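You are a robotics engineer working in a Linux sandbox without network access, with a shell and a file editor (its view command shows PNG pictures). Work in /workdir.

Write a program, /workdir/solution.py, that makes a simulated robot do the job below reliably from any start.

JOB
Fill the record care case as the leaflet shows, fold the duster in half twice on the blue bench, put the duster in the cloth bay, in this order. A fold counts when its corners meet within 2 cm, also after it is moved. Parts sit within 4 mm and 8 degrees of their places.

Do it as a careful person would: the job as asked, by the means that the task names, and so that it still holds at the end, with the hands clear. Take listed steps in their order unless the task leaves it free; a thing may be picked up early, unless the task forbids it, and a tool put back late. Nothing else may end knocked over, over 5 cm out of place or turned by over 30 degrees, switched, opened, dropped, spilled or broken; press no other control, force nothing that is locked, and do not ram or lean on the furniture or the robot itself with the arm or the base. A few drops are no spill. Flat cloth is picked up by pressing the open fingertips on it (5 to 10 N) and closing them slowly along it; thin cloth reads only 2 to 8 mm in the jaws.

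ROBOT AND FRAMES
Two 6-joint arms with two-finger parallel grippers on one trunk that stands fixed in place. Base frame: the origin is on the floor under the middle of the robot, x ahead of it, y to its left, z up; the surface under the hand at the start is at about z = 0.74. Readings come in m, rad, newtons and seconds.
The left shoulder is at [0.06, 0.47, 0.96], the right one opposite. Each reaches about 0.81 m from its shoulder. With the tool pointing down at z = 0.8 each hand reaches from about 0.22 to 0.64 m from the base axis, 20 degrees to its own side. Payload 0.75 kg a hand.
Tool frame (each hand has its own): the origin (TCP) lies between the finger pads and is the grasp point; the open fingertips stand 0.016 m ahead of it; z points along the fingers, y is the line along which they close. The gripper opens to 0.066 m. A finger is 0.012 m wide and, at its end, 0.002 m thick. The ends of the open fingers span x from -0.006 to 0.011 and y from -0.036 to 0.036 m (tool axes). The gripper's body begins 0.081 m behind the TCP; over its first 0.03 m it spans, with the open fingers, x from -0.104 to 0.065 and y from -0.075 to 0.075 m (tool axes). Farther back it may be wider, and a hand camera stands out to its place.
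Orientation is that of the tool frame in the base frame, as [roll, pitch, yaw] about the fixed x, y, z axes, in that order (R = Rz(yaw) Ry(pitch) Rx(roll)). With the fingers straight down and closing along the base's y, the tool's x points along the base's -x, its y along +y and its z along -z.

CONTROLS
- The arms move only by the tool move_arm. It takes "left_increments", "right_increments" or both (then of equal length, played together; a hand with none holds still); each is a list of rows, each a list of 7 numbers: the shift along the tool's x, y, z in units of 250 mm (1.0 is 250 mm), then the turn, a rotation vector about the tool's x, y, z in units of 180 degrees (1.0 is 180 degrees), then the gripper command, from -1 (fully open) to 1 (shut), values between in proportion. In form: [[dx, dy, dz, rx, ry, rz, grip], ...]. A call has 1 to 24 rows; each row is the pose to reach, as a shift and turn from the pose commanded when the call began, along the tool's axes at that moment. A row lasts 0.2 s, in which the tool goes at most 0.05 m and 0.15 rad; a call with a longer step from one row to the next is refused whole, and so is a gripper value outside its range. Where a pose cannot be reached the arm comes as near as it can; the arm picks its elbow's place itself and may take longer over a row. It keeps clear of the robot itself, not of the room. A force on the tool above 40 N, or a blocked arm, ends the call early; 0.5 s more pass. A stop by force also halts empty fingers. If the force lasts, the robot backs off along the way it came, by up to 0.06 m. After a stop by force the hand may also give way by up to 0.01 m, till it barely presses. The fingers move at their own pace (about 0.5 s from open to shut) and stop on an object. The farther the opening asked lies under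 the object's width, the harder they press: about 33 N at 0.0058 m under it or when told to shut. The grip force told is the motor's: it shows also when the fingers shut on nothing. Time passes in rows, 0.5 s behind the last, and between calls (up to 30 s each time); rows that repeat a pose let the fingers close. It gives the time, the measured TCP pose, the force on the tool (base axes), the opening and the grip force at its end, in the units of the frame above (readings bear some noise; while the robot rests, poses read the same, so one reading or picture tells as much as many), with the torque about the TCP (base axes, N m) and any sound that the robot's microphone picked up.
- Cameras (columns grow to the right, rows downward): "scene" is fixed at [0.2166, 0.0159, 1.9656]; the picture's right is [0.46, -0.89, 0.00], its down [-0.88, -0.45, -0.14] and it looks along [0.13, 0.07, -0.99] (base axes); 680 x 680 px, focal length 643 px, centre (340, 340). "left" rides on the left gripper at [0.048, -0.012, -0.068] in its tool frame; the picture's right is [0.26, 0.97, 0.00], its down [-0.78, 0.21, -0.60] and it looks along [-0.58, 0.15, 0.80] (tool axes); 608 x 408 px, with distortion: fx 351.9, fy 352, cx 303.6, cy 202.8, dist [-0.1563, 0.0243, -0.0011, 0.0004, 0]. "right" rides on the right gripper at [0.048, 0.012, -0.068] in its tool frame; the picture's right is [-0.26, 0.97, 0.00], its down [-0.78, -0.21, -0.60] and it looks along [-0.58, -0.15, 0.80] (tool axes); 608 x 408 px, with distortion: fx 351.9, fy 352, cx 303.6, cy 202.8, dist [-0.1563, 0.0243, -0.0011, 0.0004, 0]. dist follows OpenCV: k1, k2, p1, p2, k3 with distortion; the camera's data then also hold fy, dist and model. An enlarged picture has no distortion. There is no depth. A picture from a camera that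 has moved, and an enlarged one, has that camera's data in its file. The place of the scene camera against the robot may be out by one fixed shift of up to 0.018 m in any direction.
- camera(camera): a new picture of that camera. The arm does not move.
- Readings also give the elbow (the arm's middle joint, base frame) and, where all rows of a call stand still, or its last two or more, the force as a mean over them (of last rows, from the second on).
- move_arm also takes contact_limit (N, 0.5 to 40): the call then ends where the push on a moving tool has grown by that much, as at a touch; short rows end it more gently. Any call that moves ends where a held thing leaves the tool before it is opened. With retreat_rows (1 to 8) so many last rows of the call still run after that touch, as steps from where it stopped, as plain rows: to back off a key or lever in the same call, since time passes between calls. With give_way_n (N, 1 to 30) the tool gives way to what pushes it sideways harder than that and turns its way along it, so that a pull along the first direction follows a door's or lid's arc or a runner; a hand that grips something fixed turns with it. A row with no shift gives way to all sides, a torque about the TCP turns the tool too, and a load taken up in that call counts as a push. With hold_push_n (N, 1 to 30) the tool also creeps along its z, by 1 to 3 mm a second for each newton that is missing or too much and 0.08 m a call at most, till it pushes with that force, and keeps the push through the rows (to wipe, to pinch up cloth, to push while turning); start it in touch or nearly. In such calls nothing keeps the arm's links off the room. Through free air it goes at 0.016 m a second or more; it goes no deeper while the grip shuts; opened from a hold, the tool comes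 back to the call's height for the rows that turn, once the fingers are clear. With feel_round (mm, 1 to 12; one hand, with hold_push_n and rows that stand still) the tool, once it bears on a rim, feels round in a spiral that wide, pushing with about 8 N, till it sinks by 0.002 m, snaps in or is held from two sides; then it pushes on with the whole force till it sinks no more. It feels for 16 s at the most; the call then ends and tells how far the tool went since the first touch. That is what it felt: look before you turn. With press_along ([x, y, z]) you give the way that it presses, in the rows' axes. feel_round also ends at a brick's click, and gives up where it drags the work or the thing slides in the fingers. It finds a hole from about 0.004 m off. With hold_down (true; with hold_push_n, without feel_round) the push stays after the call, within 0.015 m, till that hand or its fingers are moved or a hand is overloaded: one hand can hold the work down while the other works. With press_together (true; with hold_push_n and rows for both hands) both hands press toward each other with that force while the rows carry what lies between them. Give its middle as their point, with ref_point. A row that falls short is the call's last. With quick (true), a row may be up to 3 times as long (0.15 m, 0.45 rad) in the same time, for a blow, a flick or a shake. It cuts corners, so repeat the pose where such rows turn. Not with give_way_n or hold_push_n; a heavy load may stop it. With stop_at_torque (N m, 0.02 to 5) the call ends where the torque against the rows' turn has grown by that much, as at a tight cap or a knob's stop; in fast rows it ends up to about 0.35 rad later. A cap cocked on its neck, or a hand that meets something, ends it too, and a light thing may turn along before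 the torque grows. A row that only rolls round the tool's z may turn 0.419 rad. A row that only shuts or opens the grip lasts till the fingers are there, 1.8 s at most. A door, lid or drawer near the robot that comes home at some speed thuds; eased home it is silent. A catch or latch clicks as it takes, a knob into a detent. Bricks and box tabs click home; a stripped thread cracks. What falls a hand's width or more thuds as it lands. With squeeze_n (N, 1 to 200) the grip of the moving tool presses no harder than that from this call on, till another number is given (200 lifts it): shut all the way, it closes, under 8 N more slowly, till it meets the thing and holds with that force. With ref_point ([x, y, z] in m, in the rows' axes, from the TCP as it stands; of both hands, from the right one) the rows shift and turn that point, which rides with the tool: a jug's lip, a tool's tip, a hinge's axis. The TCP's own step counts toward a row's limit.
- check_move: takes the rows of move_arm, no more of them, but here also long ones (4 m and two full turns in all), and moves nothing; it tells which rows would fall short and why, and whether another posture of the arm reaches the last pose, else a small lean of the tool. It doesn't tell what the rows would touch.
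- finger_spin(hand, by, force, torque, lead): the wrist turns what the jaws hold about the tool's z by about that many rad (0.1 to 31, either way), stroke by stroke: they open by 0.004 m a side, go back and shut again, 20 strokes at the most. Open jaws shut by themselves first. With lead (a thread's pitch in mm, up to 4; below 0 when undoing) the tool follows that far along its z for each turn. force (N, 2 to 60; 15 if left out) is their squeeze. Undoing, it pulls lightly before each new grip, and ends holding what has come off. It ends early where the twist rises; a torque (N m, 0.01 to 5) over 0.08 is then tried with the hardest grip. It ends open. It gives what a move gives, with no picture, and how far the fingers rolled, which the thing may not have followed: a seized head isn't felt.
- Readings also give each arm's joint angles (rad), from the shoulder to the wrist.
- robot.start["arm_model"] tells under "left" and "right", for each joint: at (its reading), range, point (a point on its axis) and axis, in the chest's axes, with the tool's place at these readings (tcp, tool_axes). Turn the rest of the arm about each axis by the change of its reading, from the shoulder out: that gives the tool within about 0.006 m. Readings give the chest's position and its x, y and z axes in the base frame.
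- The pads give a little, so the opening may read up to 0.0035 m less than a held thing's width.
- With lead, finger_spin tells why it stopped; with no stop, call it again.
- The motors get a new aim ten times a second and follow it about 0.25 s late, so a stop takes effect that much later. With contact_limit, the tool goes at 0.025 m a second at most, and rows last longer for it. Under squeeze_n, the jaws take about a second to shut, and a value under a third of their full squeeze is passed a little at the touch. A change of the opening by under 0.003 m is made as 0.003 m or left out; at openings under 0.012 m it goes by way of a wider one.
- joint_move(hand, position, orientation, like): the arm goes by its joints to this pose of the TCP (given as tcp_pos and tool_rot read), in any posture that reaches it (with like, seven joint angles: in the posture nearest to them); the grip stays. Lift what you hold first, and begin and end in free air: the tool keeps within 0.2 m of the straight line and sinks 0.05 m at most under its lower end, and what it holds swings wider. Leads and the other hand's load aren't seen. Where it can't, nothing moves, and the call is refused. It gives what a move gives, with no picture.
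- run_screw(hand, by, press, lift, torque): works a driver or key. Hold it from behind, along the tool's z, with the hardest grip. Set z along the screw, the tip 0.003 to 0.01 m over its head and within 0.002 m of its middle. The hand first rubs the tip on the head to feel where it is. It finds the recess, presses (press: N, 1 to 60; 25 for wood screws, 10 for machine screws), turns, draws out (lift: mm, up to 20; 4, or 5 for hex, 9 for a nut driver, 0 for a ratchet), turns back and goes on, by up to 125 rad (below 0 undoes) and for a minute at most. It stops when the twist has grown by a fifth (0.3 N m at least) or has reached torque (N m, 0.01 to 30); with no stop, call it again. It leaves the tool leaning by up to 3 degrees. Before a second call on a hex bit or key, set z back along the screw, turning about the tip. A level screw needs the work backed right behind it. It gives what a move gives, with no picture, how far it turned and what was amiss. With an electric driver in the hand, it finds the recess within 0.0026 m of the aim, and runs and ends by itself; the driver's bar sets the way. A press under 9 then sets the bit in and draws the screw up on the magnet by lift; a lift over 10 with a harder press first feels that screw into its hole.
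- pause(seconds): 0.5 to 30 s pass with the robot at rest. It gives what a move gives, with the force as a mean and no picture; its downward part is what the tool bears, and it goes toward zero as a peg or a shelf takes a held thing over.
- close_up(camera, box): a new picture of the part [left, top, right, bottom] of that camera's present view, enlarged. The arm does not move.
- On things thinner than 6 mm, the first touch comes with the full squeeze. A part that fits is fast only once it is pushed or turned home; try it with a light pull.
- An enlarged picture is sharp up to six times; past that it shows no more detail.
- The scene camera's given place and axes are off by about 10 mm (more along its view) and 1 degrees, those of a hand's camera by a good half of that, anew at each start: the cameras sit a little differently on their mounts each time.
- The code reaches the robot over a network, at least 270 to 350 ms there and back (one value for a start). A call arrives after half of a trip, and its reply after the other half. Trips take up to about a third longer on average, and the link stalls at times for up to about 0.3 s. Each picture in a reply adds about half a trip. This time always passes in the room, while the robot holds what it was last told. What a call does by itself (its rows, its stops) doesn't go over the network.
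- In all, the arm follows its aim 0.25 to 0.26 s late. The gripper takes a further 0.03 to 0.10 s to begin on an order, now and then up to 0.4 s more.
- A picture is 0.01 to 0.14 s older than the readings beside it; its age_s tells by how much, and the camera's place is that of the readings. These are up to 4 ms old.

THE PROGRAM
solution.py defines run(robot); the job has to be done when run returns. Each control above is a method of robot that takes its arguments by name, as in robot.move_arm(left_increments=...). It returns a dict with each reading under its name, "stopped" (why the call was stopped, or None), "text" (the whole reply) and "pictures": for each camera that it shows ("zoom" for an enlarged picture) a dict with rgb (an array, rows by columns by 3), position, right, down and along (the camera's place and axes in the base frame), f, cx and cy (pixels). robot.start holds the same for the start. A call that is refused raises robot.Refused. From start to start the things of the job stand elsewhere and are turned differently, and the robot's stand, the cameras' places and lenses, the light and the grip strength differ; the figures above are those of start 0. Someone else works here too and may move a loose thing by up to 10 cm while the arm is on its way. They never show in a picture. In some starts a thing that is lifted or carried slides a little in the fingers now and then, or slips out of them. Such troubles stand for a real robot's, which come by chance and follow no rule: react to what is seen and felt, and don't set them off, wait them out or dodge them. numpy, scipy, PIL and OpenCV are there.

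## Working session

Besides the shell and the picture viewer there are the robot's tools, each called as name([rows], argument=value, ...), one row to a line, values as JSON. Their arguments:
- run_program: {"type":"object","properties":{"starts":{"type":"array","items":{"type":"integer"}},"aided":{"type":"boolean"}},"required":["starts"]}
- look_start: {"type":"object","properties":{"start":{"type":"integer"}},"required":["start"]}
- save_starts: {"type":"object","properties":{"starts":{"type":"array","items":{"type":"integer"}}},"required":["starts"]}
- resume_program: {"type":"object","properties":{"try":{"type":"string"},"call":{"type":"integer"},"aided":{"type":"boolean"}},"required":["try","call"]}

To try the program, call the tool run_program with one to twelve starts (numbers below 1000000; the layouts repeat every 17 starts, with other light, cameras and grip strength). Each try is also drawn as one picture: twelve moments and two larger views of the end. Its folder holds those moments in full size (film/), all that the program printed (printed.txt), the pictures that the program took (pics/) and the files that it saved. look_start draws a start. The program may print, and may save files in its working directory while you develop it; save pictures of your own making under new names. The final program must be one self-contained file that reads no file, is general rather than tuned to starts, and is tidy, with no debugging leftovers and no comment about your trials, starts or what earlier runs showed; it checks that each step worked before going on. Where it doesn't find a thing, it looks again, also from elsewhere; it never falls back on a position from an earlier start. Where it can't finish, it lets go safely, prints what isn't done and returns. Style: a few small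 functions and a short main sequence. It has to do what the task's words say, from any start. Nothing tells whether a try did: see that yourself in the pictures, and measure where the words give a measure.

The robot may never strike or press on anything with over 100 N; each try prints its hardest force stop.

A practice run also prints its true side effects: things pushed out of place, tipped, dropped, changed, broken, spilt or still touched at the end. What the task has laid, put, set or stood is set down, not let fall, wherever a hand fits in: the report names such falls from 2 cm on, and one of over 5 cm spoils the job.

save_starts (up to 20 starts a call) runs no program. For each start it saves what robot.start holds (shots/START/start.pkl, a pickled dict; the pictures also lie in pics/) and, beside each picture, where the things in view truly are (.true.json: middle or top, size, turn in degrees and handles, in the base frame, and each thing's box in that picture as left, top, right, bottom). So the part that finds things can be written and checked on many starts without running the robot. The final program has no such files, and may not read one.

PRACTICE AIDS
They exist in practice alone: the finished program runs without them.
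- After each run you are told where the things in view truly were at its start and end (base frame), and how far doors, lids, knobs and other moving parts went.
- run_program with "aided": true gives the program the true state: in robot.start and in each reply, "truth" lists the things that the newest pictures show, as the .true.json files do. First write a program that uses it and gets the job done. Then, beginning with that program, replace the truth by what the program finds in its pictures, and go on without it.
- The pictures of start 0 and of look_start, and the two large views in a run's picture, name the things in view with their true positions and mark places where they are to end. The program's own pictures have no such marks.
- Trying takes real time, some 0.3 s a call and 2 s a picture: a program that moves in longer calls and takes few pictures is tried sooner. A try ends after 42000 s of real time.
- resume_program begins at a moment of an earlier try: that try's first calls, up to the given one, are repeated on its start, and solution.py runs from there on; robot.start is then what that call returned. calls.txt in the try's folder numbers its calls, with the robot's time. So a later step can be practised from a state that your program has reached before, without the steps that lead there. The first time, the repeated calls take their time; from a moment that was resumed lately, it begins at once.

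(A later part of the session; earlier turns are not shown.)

run_program(starts=[1702,1704,1706,1708,1714,1707], aided=true)

```text
start 1702: the program ran to its end; ended at 452 s after 195 calls; force stops 0; side effects: none; picture: runs/145_start1702/film.png
truly, at the start (base frame, m): wash bottle middle [0.595, -0.103, 0.788], turned -98.0 degrees; stylus fluid bottle middle [0.651, -0.127, 0.771], turned -69.0 degrees; stylus brush middle [0.581, -0.349, 0.761], turned -61.0 degrees; record weight middle [0.64, -0.028, 0.762], turned -97.0 degrees; single adapter middle [0.561, -0.18, 0.754], turned -74.0 degrees; bubble level middle [0.638, -0.187, 0.753], turned -108.0 degrees; record brush middle [0.568, 0.007, 0.755], turned -88.0 degrees; spare stylus pod middle [0.586, -0.261, 0.756], turned -70.0 degrees; duster middle [0.47, 0.271, 0.742], its own corners [[0.301, 0.39, 0.741], [0.341, 0.115, 0.741], [0.637, 0.146, 0.741], [0.594, 0.439, 0.741]], 98% lying open; blue bench top [0.625, 0.1, 0.74], turned -90.0 degrees; cloth bay top [0.4, -0.071, 0.746], turned -90.0 degrees; record care case middle [0.4, -0.155, 0.755], turned -90.0 degrees
truly, at the end (base frame, m): wash bottle middle [0.595, -0.103, 0.788], turned -98.0 degrees; stylus fluid bottle middle [0.651, -0.127, 0.771], turned -69.0 degrees; stylus brush middle [0.581, -0.349, 0.761], turned -61.0 degrees; record weight middle [0.64, -0.028, 0.762], turned -97.0 degrees; single adapter middle [0.561, -0.18, 0.754], turned -74.0 degrees; bubble level middle [0.638, -0.187, 0.753], turned -108.0 degrees; record brush middle [0.536, -0.068, 0.755], turned -89.0 degrees; spare stylus pod middle [0.586, -0.261, 0.756], turned -70.0 degrees; duster middle [0.337, 0.144,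 0.744], its own corners [[0.289, 0.236, 0.741], [0.277, 0.223, 0.742], [0.23, 0.155, 0.739], [0.231, 0.156, 0.737]], 30% lying open; blue bench top [0.625, 0.1, 0.74], turned -90.0 degrees; cloth bay top [0.4, -0.071, 0.746], turned -90.0 degrees

start 1704: the program ran to its end; ended at 790 s after 335 calls; force stops 0; side effects: none; picture: runs/145_start1704/film.png
truly, at the start (base frame, m): wash bottle middle [0.652, -0.155, 0.788], turned -71.0 degrees; stylus fluid bottle middle [0.706, -0.163, 0.771], turned -68.0 degrees; stylus brush middle [0.587, -0.321, 0.761], turned -76.0 degrees; record weight middle [0.635, -0.062, 0.762], turned -55.0 degrees; single adapter middle [0.554, -0.172, 0.754], turned -95.0 degrees; record brush middle [0.542, -0.004, 0.755], turned -98.0 degrees; spare stylus pod middle [0.63, -0.255, 0.756], turned -56.0 degrees; duster middle [0.47, 0.271, 0.742], its own corners [[0.301, 0.39, 0.741], [0.341, 0.115, 0.741], [0.637, 0.146, 0.741], [0.594, 0.438, 0.741]], 98% lying open; blue bench top [0.625, 0.1, 0.74], turned -90.0 degrees; cloth bay top [0.4, -0.071, 0.746], turned -90.0 degrees; record care case middle [0.4, -0.155, 0.755], turned -90.0 degrees
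truly, at the end (base frame, m): wash bottle middle [0.652, -0.155, 0.788], turned -71.0 degrees; stylus fluid bottle middle [0.706, -0.163, 0.771], turned -68.0 degrees; stylus brush middle [0.587, -0.321, 0.761], turned -76.0 degrees; record weight middle [0.635, -0.062, 0.762], turned -55.0 degrees; single adapter middle [0.554, -0.172, 0.754], turned -95.0 degrees; bubble level middle [0.549, -0.273, 0.753], turned -105.0 degrees; record brush middle [0.542, -0.004, 0.755], turned -98.0 degrees; spare stylus pod middle [0.63, -0.255, 0.756], turned -56.0 degrees; duster middle [0.47, 0.271, 0.742], its own corners [[0.301, 0.39, 0.741], [0.341, 0.115, 0.741], [0.637, 0.146, 0.741], [0.594, 0.438, 0.741]], 98% lying open; blue bench top [0.625, 0.1, 0.74], turned -90.0 degrees; cloth bay top [0.4, -0.071, 0.746], turned -90.0 degrees

start 1706: the program ran to its end; ended at 433 s after 194 calls; force stops 0; side effects: none; picture: runs/145_start1706/film.png
truly, at the start (base frame, m): wash bottle middle [0.654, -0.119, 0.788], turned -104.0 degrees; stylus fluid bottle middle [0.691, -0.204, 0.771], turned -108.0 degrees; stylus brush middle [0.551, -0.305, 0.761], turned -102.0 degrees; record weight middle [0.633, -0.049, 0.762], turned -87.0 degrees; single adapter middle [0.566, -0.147, 0.754], turned -69.0 degrees; bubble level middle [0.608, -0.239, 0.753], turned -111.0 degrees; record brush middle [0.545, -0.042, 0.755], turned -100.0 degrees; spare stylus pod middle [0.548, -0.225, 0.756], turned -54.0 degrees; duster middle [0.47, 0.271, 0.742], its own corners [[0.301, 0.39, 0.741], [0.341, 0.115, 0.741], [0.637, 0.146, 0.741], [0.594, 0.438, 0.741]], 98% lying open; blue bench top [0.625, 0.1, 0.74], turned -90.0 degrees; cloth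 bay top [0.4, -0.071, 0.746], turned -90.0 degrees; record care case middle [0.4, -0.155, 0.755], turned -90.0 degrees
truly, at the end (base frame, m): wash bottle middle [0.654, -0.119, 0.788], turned -104.0 degrees; stylus fluid bottle middle [0.691, -0.204, 0.771], turned -108.0 degrees; stylus brush middle [0.551, -0.305, 0.761], turned -102.0 degrees; record weight middle [0.633, -0.049, 0.762], turned -87.0 degrees; single adapter middle [0.566, -0.147, 0.754], turned -69.0 degrees; bubble level middle [0.608, -0.239, 0.753], turned -111.0 degrees; record brush middle [0.545, -0.042, 0.755], turned -100.0 degrees; spare stylus pod middle [0.548, -0.225, 0.756], turned -54.0 degrees; duster middle [0.341, 0.156, 0.743], its own corners [[0.272, 0.227, 0.741], [0.266, 0.221, 0.743], [0.266, 0.223, 0.742], [0.27, 0.226, 0.741]], 26% lying open; blue bench top [0.625, 0.1, 0.74], turned -90.0 degrees; cloth bay top [0.4, -0.071, 0.746], turned -90.0 degrees

start 1708: the program ran to its end; ended at 421 s after 195 calls; force stops 0; side effects: none; picture: runs/145_start1708/film.png
truly, at the start (base frame, m): wash bottle middle [0.616, -0.142, 0.788], turned -70.0 degrees; stylus fluid bottle middle [0.6, -0.244, 0.771], turned -57.0 degrees; record weight middle [0.55, -0.088, 0.762], turned -85.0 degrees; single adapter middle [0.551, -0.167, 0.754], turned -82.0 degrees; bubble level middle [0.548, -0.248, 0.753], turned -85.0 degrees; record brush middle [0.567, 0.009, 0.755], turned -91.0 degrees; spare stylus pod middle [0.62, -0.322, 0.756], turned -108.0 degrees; duster middle [0.47, 0.271, 0.742], its own corners [[0.301, 0.39, 0.741], [0.341, 0.115, 0.741], [0.637, 0.146, 0.741], [0.594, 0.438, 0.741]], 98% lying open; blue bench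 top [0.625, 0.1, 0.74], turned -90.0 degrees; cloth bay top [0.4, -0.071, 0.746], turned -90.0 degrees; record care case middle [0.4, -0.155, 0.755], turned -90.0 degrees; leaflet middle [0.765, -0.087, 0.873], turned -93.0 degrees
truly, at the end (base frame, m): wash bottle middle [0.616, -0.142, 0.788], turned -70.0 degrees; stylus fluid bottle middle [0.6, -0.244, 0.771], turned -57.0 degrees; stylus brush middle [0.507, -0.371, 0.761], turned -93.0 degrees; record weight middle [0.55, -0.088, 0.762], turned -85.0 degrees; single adapter middle [0.551, -0.167, 0.754], turned -82.0 degrees; bubble level middle [0.548, -0.248, 0.753], turned -85.0 degrees; record brush middle [0.567, 0.009, 0.755], turned -91.0 degrees; spare stylus pod middle [0.62, -0.322, 0.756], turned -108.0 degrees; duster middle [0.345, 0.148, 0.744], its own corners [[0.276, 0.213, 0.741], [0.27, 0.216, 0.743], [0.268, 0.216, 0.741], [0.269, 0.208, 0.741]], 25% lying open; blue bench top [0.625, 0.1, 0.74], turned -90.0 degrees; cloth bay top [0.4, -0.071, 0.746], turned -90.0 degrees

start 1714: the program ran to its end; ended at 416 s after 184 calls; force stops 0; side effects: none; picture: runs/145_start1714/film.png
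truly, at the start (base frame, m): wash bottle middle [0.625, -0.059, 0.788], turned -72.0 degrees; stylus fluid bottle middle [0.605, -0.256, 0.771], turned -117.0 degrees; stylus brush middle [0.532, -0.353, 0.761], turned -94.0 degrees; record weight middle [0.547, -0.085, 0.762], turned -90.0 degrees; single adapter middle [0.579, -0.169, 0.754], turned -84.0 degrees; bubble level middle [0.556, -0.246, 0.753], turned -100.0 degrees; record brush middle [0.548, 0.013, 0.755], turned -105.0 degrees; spare stylus pod middle [0.615, -0.315, 0.756], turned -105.0 degrees; duster middle [0.47, 0.271, 0.742], its own corners [[0.301, 0.39, 0.741], [0.341, 0.115, 0.741], [0.637, 0.146, 0.741], [0.594, 0.438, 0.741]], 98% lying open; blue bench top [0.625, 0.1, 0.74], turned -90.0 degrees; cloth bay top [0.4, -0.071, 0.746], turned -90.0 degrees; record care case middle [0.4, -0.155, 0.755], turned -90.0 degrees
truly, at the end (base frame, m): wash bottle middle [0.625, -0.059, 0.788], turned -72.0 degrees; stylus fluid bottle middle [0.605, -0.256, 0.771], turned -117.0 degrees; stylus brush middle [0.532, -0.353, 0.761], turned -94.0 degrees; record weight middle [0.547, -0.085, 0.762], turned -90.0 degrees; single adapter middle [0.579, -0.169, 0.754], turned -84.0 degrees; bubble level middle [0.556, -0.246, 0.753], turned -100.0 degrees; record brush middle [0.548, 0.013, 0.755], turned -105.0 degrees; spare stylus pod middle [0.615, -0.315, 0.756], turned -105.0 degrees; duster middle [0.348, 0.159, 0.744], its own corners [[0.316, 0.249, 0.741], [0.274, 0.223, 0.742], [0.273, 0.224, 0.741], [0.276, 0.23, 0.741]], 28% lying open; blue bench top [0.625, 0.1, 0.74], turned -90.0 degrees; cloth bay top [0.4, -0.071, 0.746], turned -90.0 degrees

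start 1707: the program ran to its end; ended at 438 s after 190 calls; force stops 0; side effects: none; picture: runs/145_start1707/film.png
truly, at the start (base frame, m): wash bottle middle [0.683, -0.301, 0.788], turned -70.0 degrees; stylus fluid bottle middle [0.623, -0.301, 0.771], turned -59.0 degrees; stylus brush middle [0.65, -0.492, 0.761], turned -99.0 degrees; record weight middle [0.635, -0.212, 0.762], turned -78.0 degrees; single adapter middle [0.541, -0.311, 0.754], turned -95.0 degrees; bubble level middle [0.613, -0.451, 0.753], turned -89.0 degrees; record brush middle [0.543, -0.22, 0.755], turned -88.0 degrees; spare stylus pod middle [0.684, -0.413, 0.756], turned -61.0 degrees; duster middle [0.47, 0.071, 0.742], its own corners [[0.301, 0.19, 0.741], [0.341, -0.085, 0.741], [0.637, -0.054, 0.741], [0.594, 0.238, 0.741]], 98% lying open; blue bench top [0.625, -0.1, 0.74], turned -90.0 degrees; cloth bay top [0.4, -0.271, 0.746], turned -90.0 degrees; record care case middle [0.4, -0.355, 0.755], turned -90.0 degrees
truly, at the end (base frame, m): wash bottle middle [0.683, -0.301, 0.788], turned -70.0 degrees; stylus fluid bottle middle [0.623, -0.301, 0.771], turned -59.0 degrees; stylus brush middle [0.65, -0.492, 0.761], turned -99.0 degrees; record weight middle [0.635, -0.212, 0.762], turned -78.0 degrees; single adapter middle [0.541, -0.311, 0.754], turned -95.0 degrees; bubble level middle [0.613, -0.451, 0.753], turned -89.0 degrees; record brush middle [0.543, -0.22, 0.755], turned -88.0 degrees; spare stylus pod middle [0.684, -0.413, 0.756], turned -61.0 degrees; duster middle [0.34, 0.144, 0.743], its own corners [[0.281, 0.222, 0.741], [0.27, 0.214, 0.744], [0.272, 0.218, 0.742], [0.274, 0.217, 0.741]], 26% lying open;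 blue bench top [0.625, -0.1, 0.74], turned -90.0 degrees; cloth bay top [0.4, -0.271, 0.746], turned -90.0 degrees; record care case middle [0.4, -0.355, 0.755], turned -90.0 degrees
```

```bash
cd /workdir; wc -l src/*.py; ls
```

```text
  117 src/10_geometry.py
  168 src/20_vision.py
  189 src/25_parts.py
  263 src/30_arm.py
  165 src/35_scene.py
  172 src/40_plan.py
  253 src/50_pack.py
  366 src/60_cloth.py
   45 src/70_main.py
 1738 total
__pycache__
bak
build.sh
cache
cl.sh
core.py
cs.sh
dev.py
e41.py
e44.py
e58.py
e60.py
e61.py
e62.py
ed.py
f3.py
fin.py
fl.sh
idx.py
mont.py
ms.sh
nt.sh
old
ov.py
pics
pk.py
rc.sh
runs
sc.sh
shots
show.py
sm.sh
solution.py
src
start0
t10.py
t40.py
t41.py
t42.py
t43.py
t44.py
t45.py
t46.py
t47.py
t48.py
tools.py
tr.py
trc.py
tv.py
v
```

```bash
cd /workdir; cat src/60_cloth.py
```

```text
# ---------------------------------------------------------------- seeing the duster

SIDE = 0.2995
HALF = SIDE / 2 + 0.02  # the most that a folded side may measure
Patch = namedtuple("Patch", "area border")  # points all over the duster, and along its edge where that is not hidden


def yellow_patch(view, middle, half, faint=0.5):
    """The duster as the view shows it within half of a point, with what its sheen makes faint; None if it does not."""
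    cell = half / 280
    ticks = np.arange(-half, half, cell)
    points = lift(grid(middle[0] + ticks, middle[1] + ticks), middle[2]).reshape(len(ticks), len(ticks), 3)
    pixels = view.project(points)
    yellow, known = -view.tints(pixels)[..., 1], view.shows(pixels)
    _, labels = cv2.connectedComponents(cv2.morphologyEx(((yellow > faint) & known).astype(np.uint8), cv2.MORPH_OPEN, np.ones((3, 3))))
    area = ((np.bincount(labels.ravel(), (yellow > 0.8).ravel()) * cell ** 2 > 0.002)[labels] & (labels > 0)).astype(np.uint8)
    if not area.any():
        return None
    cv2.drawContours(area, cv2.findContours(area, cv2.RETR_EXTERNAL, cv2.CHAIN_APPROX_NONE)[0], -1, 1, -1)
    edge = cv2.morphologyEx(area, cv2.MORPH_GRADIENT, cv2.getStructuringElement(cv2.MORPH_CROSS, (3, 3)))
    return Patch(points[area > 0], points[edge & cv2.erode(known.astype(np.uint8), np.ones((7, 7)), borderValue=0) > 0])


def beside_case(scene, view):
    """The view with the case and its parts blanked out."""
    view = without(view, scene.places)
    hide(view, apply(scene.case, grid((-1, 1), (-1, 1), (0, 1)) * (*CASE, RIM)))
    return view


def four_corners(patch):
    """Corners of the straight sides that fit a patch, leftward round from the near right; None if a side is hidden."""
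    corners = cv2.boxPoints(cv2.minAreaRect(patch.area[:, :2].astype(np.float32))).astype(float)
    around = corners - corners.mean(0)
    corners, points = corners[np.argsort(np.arctan2(around[:, 1], around[:, 0]))], patch.border[:, :2]
    for width in (0.025, 0.012, 0.006):
        lines = []
        for start, end in zip(corners, np.roll(corners, -1, 0)):
            along, length = unit(end - start), np.linalg.norm(end - start)
            s, d = ((points - start) @ [[along[0], -along[1]], [along[1], along[0]]]).T
            side = (np.abs(d) < width) & (s > width) & (s < length - width)
            if side.sum() < 40 or np.ptp(s[side]) < 0.4 * length:
                return None
            dx, dy, x, y = cv2.fitLine(points[side].astype(np.float32) * 1000, cv2.DIST_HUBER, 0, 0.01, 0.001).ravel()
            lines.append(np.cross((x / 1000, y / 1000, 1), (dx, dy, 0)))
        crossings = np.cross(np.roll(lines, 1, 0), lines)
        corners = crossings[:, :2] / crossings[:, 2:]
    return lift(corners, BENCH)


def find_duster(scene):
    """The duster in a new picture of the fixed camera."""
    view = View(scene.robot.camera(camera="scene")["pictures"]["scene"])
    view.T = scene.whole.T
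    return yellow_patch(beside_case(scene, view), scene.case[:3, 3] + (0.1, 0.3, 0), 0.55)


def see_duster(scene, arm):
    """Its corners as this hand's camera sees them, looking from other sides where that is needed."""
    patch = scene.duster = find_duster(scene)
    for attempt, turn in enumerate(TURNS):
        area = patch.area if patch else apply(scene.case, lift(grid((-0.1, 0.2), (0.2, 0.6)), 0))
        middle, size = (area.min(0) + area.max(0)) / 2, np.ptp(area, axis=0).max()
        if view := look_at(scene, arm, middle, 0.25 + 0.75 * size + 0.05 * min(attempt, 2), turn):
            patch = yellow_patch(beside_case(scene, view), middle, 0.6 * size + 0.08)
            if patch and (corners := four_corners(patch)) is not None:
                park(scene, arm)
                return corners
    raise Unfinished("the duster's outline was not found")


def duster_moved(scene):
    """Whether the fixed camera now shows it beyond the outline that it had."""
    patch = scene.duster and find_duster(scene)
    if not patch:
        return False
    sides = ConvexHull(scene.duster.area[:, :2]).equations
    return np.mean((lift(patch.area[:, :2], 1) @ sides.T).max(1) > 0.006) > 0.02


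def spans(corners):
    """Its two lengths away from the robot and its two lengths across."""
    return np.linalg.norm(corners[[[1, 2], [3, 2]]] - corners[[[0, 3], [0, 1]]], axis=-1)


def edge_touch(corners, side, inset):
    """The touch inside the middle of a side, heading inward; the sides are right, far, left and near."""
    start, end = corners[side], corners[(side + 1) % 4]
    inward = np.cross((0, 0, 1), unit(end - start))
    return np.r_[(start + end) / 2 + inset * inward, bearing(inward), 0, 0]


# ---------------------------------------------------------------- handling cloth
# A touch is where the fingertips are, their heading, and how they lean ahead and to the left (as tangents).

def touch_at(frame, x, y, z, yaw, ahead=0, left=0):
    return np.r_[apply(frame, (x, y, z)), heading(frame) + yaw, ahead, left]


def touching(touch):
    """The tool pose for a touch."""
    ahead, left = flat(0, 0, 0, touch[3])[:3, :2].T
    z = unit(touch[4] * ahead + touch[5] * left - (0, 0, 1))
    y, T = unit(left - z * (left @ z)), np.eye(4)
    T[:3, :3] = np.c_[np.cross(y, z), y, z]
    return raised(pose(touch[:3]) @ T, 0.0085 * abs(T[2, 0])) @ pose(-PAD)


def present_touch(arm, near):
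    """The touch of a hand as it stands, with its heading counted near to this angle."""
    T = arm.T
    yaw = bearing(T[:3, 1] - T[:3, 2] * T[2, 1] / T[2, 2]) - QUARTER_TURN
    lean = apply(flat(0, 0, 0, -yaw), T[:3, 2] / -T[2, 2])[:2]
    return np.r_[apply(raised(T, -0.0085 * abs(T[2, 0])), PAD), near + (yaw - near + np.pi) % (2 * np.pi) - np.pi, lean]


def reaching(arm, touch, level):
    """That pose, leaning farther where the arm's reach needs it; level turns the hand so that it need not roll."""
    out = unit(apply(flat(0, 0, 0, -touch[3]), touch[:3] - arm.foot[:3, 3])[:2])
    against = min(out @ unit(touch[4:]), 0) * min(np.linalg.norm(touch[4:]) / 0.3, 1)
    more = (np.arctan(out[1] / out[0]), np.sign(out[0]), 0) if level else (0, *unit(out - against * unit(touch[4:])))
    for lean in np.tan(np.arange(0, 1.25, 0.01)):
        T = touching(touch + lean * np.r_[0, 0, 0, more])
        if arm.joints(T)[2] > 0.7 and arm.joints(T)[1] < 1.15:
            return T
    raise Unfinished("the duster is out of the %s hand's reach" % arm.side)


def joint_paths(routes, step, level=False):
    """Each arm's way along its route of touches, all in step."""
    legs = [np.linalg.norm(np.diff(route, axis=0) * np.repeat([1, 0.15], 3), axis=1) for route in routes.values()]
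    marks = np.r_[0, np.cumsum(np.max(legs, axis=0))]
    ticks = np.linspace(0, marks[-1], int(marks[-1] / step) + 2)[1:]
    between = {arm: np.transpose([np.interp(ticks, marks, column) for column in np.transpose(route)]) for arm, route in routes.items()}
    return {arm: [arm.joints(reaching(arm, touch, level)) for touch in touches] for arm, touches in between.items()}


def pushing(aim, push):
    """The joint aim with as much on top as makes the soft joints press straight down by push newtons."""
    levers = [forward(aim)[2, 3] - forward(aim + step)[2, 3] for step in 1e-4 * np.eye(6)]
    return aim + push * GIVE * levers / 1e-4


def press(scene, touches, opening, push):
    """Press the open fingertips on the cloth; gives the joint aims that keep them so."""
    poses, aims = {arm: reaching(arm, touch, True) for arm, touch in touches.items()}, {}
    if any(hand_room(scene, T, opening, None) < 0.001 for T in poses.values()):
        raise Unfinished("there is no room for the hand at the duster")
    for arm, T in poses.items():
        arm.grip = opening
        travel(scene, arm, raised(T, 0.04))
        down = arm.leads([arm.joints(raised(T, height)) for height in np.linspace(0.036, 0, 13)], False)
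        aims[arm] = down + [pushing(down[-1], push * share) for share in (0.5, 1, 1, 1)]
    if duster_moved(scene):
        raise Retry("the duster is not where it was")
    play(aims)
    return {arm: rows[-1] for arm, rows in aims.items()}


def set_jaws(aims, opening):
    """Take the jaws to this opening at these aims. Cloth that shifts in them can end a call early."""
    for arm in aims:
        arm.grip = opening
    for _ in range(2):
        with suppress(Retry):
            return play({arm: [aim] for arm, aim in aims.items()})


def holds_cloth(arm):
    return arm.grip == 0 and arm.opening > 0.0008


def carry(routes, step=0.015):
    """Take the pinched cloth from where the hands are along their routes."""
    paths = joint_paths({arm: [present_touch(arm, route[0][3]), *route] for arm, route in routes.items()}, step)
    for _ in range(4):
        try:
            play({arm: arm.leads(path, True) for arm, path in paths.items()})
            paths = None
        except Retry:
            done = sum(np.linalg.norm(np.array(path) - arm.q, axis=1) for arm, path in paths.items()).argmin()
            paths = {arm: path[done:] for arm, path in paths.items()}
        if not all(map(holds_cloth, routes)):
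            raise Retry("the duster is not in the jaws")
        if not paths:
            return
    raise Retry("an arm is held up")


def pinch(scene, touches, opening, push, creep=0):
    """Press on the cloth, shut the jaws slowly along it while the touches creep by so much, and lift the tips clear."""
    aims = press(scene, touches, opening, push)
    ways = {arm: arm.joints(reaching(arm, touch + creep, True)) - arm.joints(reaching(arm, touch, True)) for arm, touch in touches.items()}
    for share in [*np.linspace(0.1, 1, 10), 1]:
        set_jaws({arm: aim + share * ways[arm] for arm, aim in aims.items()}, opening * (1 - share))
    carry({arm: [present_touch(arm, touch[3]) + (0, 0, 0.01, 0, 0, 0)] for arm, touch in touches.items()}, 0.004)


def release(scene, arms):
    """Open the jaws slowly where they are, and take the hands away."""
    aims = {arm: backward(inv(arm.shoulder) @ arm.aim) for arm in arms if arm.grip == 0}
    for opening in (0.008, 0.014, 0.02):
        set_jaws(aims, opening)
    for arm in arms:
        persist(arm.follow, arm.line(arm.T, raised(arm.T, 0.04), 0.006))
    for arm in arms:
        park(scene, arm)


def slide(scene, arm, start, goal):
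    """Pull the cloth over the bench under the open fingertips."""
    press(scene, {arm: start}, OPEN, 5)
    path = [arm.q] + joint_paths({arm: [start, goal]}, 0.008, True)[arm]
    ways = np.clip(np.diff(path, axis=0) / 0.0012, -1, 1)
    ways[:, 1] = 1
    aims = [pushing(arm.lead(q, way), 5) for q, way in zip(path[1:], ways)]
    play({arm: aims + aims[-1:]})
    release(scene, [arm])


# ---------------------------------------------------------------- folding the duster
# Both hands pinch the ends of the fold line and lift it, so that the halves hang side by side. They are laid down
# trailing, as a layer that is pushed keeps a wave; the second time they are drawn up over the bench's edge.
# The routes are the right hand's touches: in the folding frame for the folds, in the case's frame into the bay.

SPREAD = np.array([0.17, 0.19])  # the middle of the duster before it is folded
Fold = namedtuple("Fold", "inset nearer leans opening push route")
FIRST_FOLD = Fold(inset=0.01, nearer=0, leans=(0.45, 0), opening=0.04, push=14, route=[
    (0.14, 0.065, 0.16, 1.27, 0.5, 0), (0.108, 0.095, 0.16, 0.97, 0.5, 0), (0.073, 0.145, 0.16, 0.67, 0.5, 0),
    (0.03, 0.216, 0.147, 0.3, 0.4, 0.1), (0.032, 0.178, 0.125, 0.23, 0.3, 0.1), (0.035, 0.135, 0.095, 0.15, 0.2, 0.1),
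    (0.037, 0.098, 0.06, 0.09, 0.1, 0.1), (0.04, 0.069, 0.025, 0.05, 0.1, 0.1), (0.04, 0.049, 0.004, 0.02, 0.1, 0.1)])
SECOND_FOLD = Fold(inset=0.0155, nearer=0.003, leans=(0.5, -0.25), opening=0.045, push=27, route=[
    (-0.03, 0.061, 0.15, QUARTER_TURN, 0.5, 0.2), (-0.03, 0.061, 0.04, QUARTER_TURN, 0.5, 0.4),
    (0.02, 0.061, 0.012, QUARTER_TURN, 0.5, 0.3), (0.15, 0.061, 0.005, QUARTER_TURN, 0.5, 0.3)])
INTO_BAY = [
    (0.04, 0.222, 0.052, 0.68, 0.3, 0.3), (0.066, 0.172, 0.052, 0.3, 0.3, 0.3), (0.05, 0.13, 0.042, -0.08, 0.3, 0.2),
    (0, 0.086, 0.024, -0.45, 0.3, 0.2), (-0.056, 0.026, 0.014, -0.62, 0.3, 0.2)]


def folding_frame(scene, left, right):
    """A frame on the bench's near edge, between the arms and clear of the case's left wall."""
    leftmost = apply(scene.case, lift(outline(CASE, 0, 0.01)[0], 0))[:, 1].max()
    return flat(scene.edge, max(leftmost, (left.foot + right.foot)[1, 3] / 2 + 0.02), BENCH)


def next_pull(frame, corners):
    """The pull by one side that the open duster needs to lie flat and square where both hands reach it, if any."""
    slack, off = SIDE - spans(corners).min(1), SPREAD - apply(inv(frame), corners.mean(0))[:2]
    askew = abs(edge_touch(corners, 0, 0)[3] - QUARTER_TURN)
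    if slack.max() < 0.011 and np.abs(off).max() < 0.015 and askew < 0.08:
        return None
    axis = slack.argmax() if slack.max() > 0.011 else np.abs(off).argmax()
    outward = np.eye(2)[axis] * np.sign(off[axis])
    start = edge_touch(corners, int(np.round(bearing(outward) / QUARTER_TURN) + 1) % 4, 0.04)
    goal = touch_at(frame, *SPREAD + (SIDE / 2 - 0.04) * outward, 0, bearing(-outward))
    goal[:2] += outward * max(slack[axis] + 0.005 - (goal - start)[:2] @ outward, 0)
    for touch in (start, goal):
        touch[3] = (touch[3] + 0.75 * np.pi) % np.pi - 0.75 * np.pi
    return start, goal


def fold(scene, left, right, corners, way):
    """Fold the duster along the line from the middle of its right side to the middle of its left side."""
    for inset in np.arange(way.inset, 0.024, 0.002):
        touch = edge_touch(corners, 0, inset) + (-way.nearer, 0, 0, 0, way.leans[0], 0)
        if hand_room(scene, reaching(right, touch, True), way.opening, None) > 0.001:
            break
    touches = {right: touch, left: np.r_[edge_touch(corners, 2, 0.012)[:3], touch[3], way.leans[1], 0]}
    pinch(scene, touches, way.opening, way.push)
    lifted = {arm: present_touch(arm, QUARTER_TURN) + (0, 0, 0.15, 0, 0, 0) for arm in touches}
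    carry({arm: [touch] for arm, touch in lifted.items()})
    for arm, touch in lifted.items():
        arm.trim = arm.trim + arm.joints(reaching(arm, touch, False)) - arm.q
    width = np.linalg.norm((lifted[left] - lifted[right])[:2]) + 0.004
    route = [touch_at(folding_frame(scene, left, right), *touch) for touch in way.route]
    carry({right: route, left: [touch + (width * np.cos(touch[3]), width * np.sin(touch[3]), 0, 0, way.leans[1] - touch[4], 0) for touch in route]})
    release(scene, [left, right])


def fold_twice(scene, arms):
    """Look at the duster and take the next step with it, till it lies folded in four."""
    left, right = arms
    for _ in range(16):
        corners = see_duster(scene, left)
        lengths = spans(corners).max(1)
        folded = lengths < 0.7 * SIDE
        if (lengths[folded] > HALF).any():
            raise Unfinished("the duster's corners do not meet")
        if folded.all():
            return
        try:
            if folded.any():
                fold(scene, left, right, corners, SECOND_FOLD)
            elif pull := next_pull(folding_frame(scene, left, right), corners):
                slide(scene, left, *pull)
            else:
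                fold(scene, left, right, corners, FIRST_FOLD)
        except Retry:
            release(scene, arms)
    raise Unfinished("the duster could not be folded")


# ---------------------------------------------------------------- putting the duster in its bay

def corner_tip(scene, arm, guess, inward):
    """Where a corner's tip is, from two close views, as it may stand up."""
    crossings, points = [], []
    for turn in (-0.6, 0.4):
        view = look_at(scene, arm, guess + 0.01 * inward, 0.18, turn)
        patch = view and yellow_patch(beside_case(scene, view), guess + 0.03 * inward, 0.07)
        if patch is None:
            raise Retry("the duster's corner is not where it was")
        depths = patch.area @ inward
        points.append(patch.area[depths < depths.min() + 0.001].mean(0))
        ray = unit(points[-1] - view.T[:3, 3])
        crossings.append(np.eye(3) - np.outer(ray, ray))
    return np.r_[np.linalg.solve(sum(crossings), sum(map(np.dot, crossings, points)))[:2], BENCH]


def draw_in(scene, arm, bite):
    """Take the closed corner, where all layers join, and draw the duster in a curve over the wall into the bay.

    One finger holds the layers down; the other, a little lower, sweeps the tip up against it.
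    A small bite takes all layers, where a large one would take only the upper two.
    """
    corners = see_duster(scene, arm)
    inward = unit(corners[3] - corners[1])
    ahead, tip = np.cross(inward, (0, 0, 1)), corner_tip(scene, arm, corners[1], inward)
    opening = bite + 0.005
    touch = np.r_[tip + (bite - opening / 2) * inward + 0.007 * ahead, bearing(ahead), 0.2, 0.05]
    pinch(scene, {arm: touch}, opening, 20, np.r_[(opening / 2 + 0.002) * inward, 0, 0, 0.07])
    carry({arm: [touch_at(scene.case, *touch) for touch in INTO_BAY]}, 0.01)


def in_bay(scene, arm):
    """Whether the hand's camera shows the duster inside the bay, no larger than a neat quarter."""
    middle = apply(scene.case, (*BAY[0], FLOOR + 0.004))
    view = look_at(scene, arm, middle + (0, 0.03, 0), 0.42, 0)
    patch = view and yellow_patch(without(view, scene.places), middle, 0.2, faint=0.65)
    park(scene, arm)
    if patch is None:
        return False
    size = cv2.minAreaRect(patch.area[:, :2].astype(np.float32))[1]
    return within(BAY, apply(inv(scene.case), patch.area)).min() > -0.012 and max(size) < HALF


def stow(scene, arms):
    """Lay the folded duster in the bay, and see that all is in its place."""
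    right = arms[1]
    for bite in (0.02, 0.023, 0.026, 0.03):
        survey(scene, arms)
        try:
            draw_in(scene, right, bite)
            break
        except Retry:
            continue
        finally:
            release(scene, [right])
    survey(scene, arms)
    if not in_bay(scene, right):
        raise Unfinished("the duster does not lie folded in its bay")
    for part in PARTS:
        if not scene.seated(part):
            raise Unfinished("the %s has left its pocket" % part.name)
```

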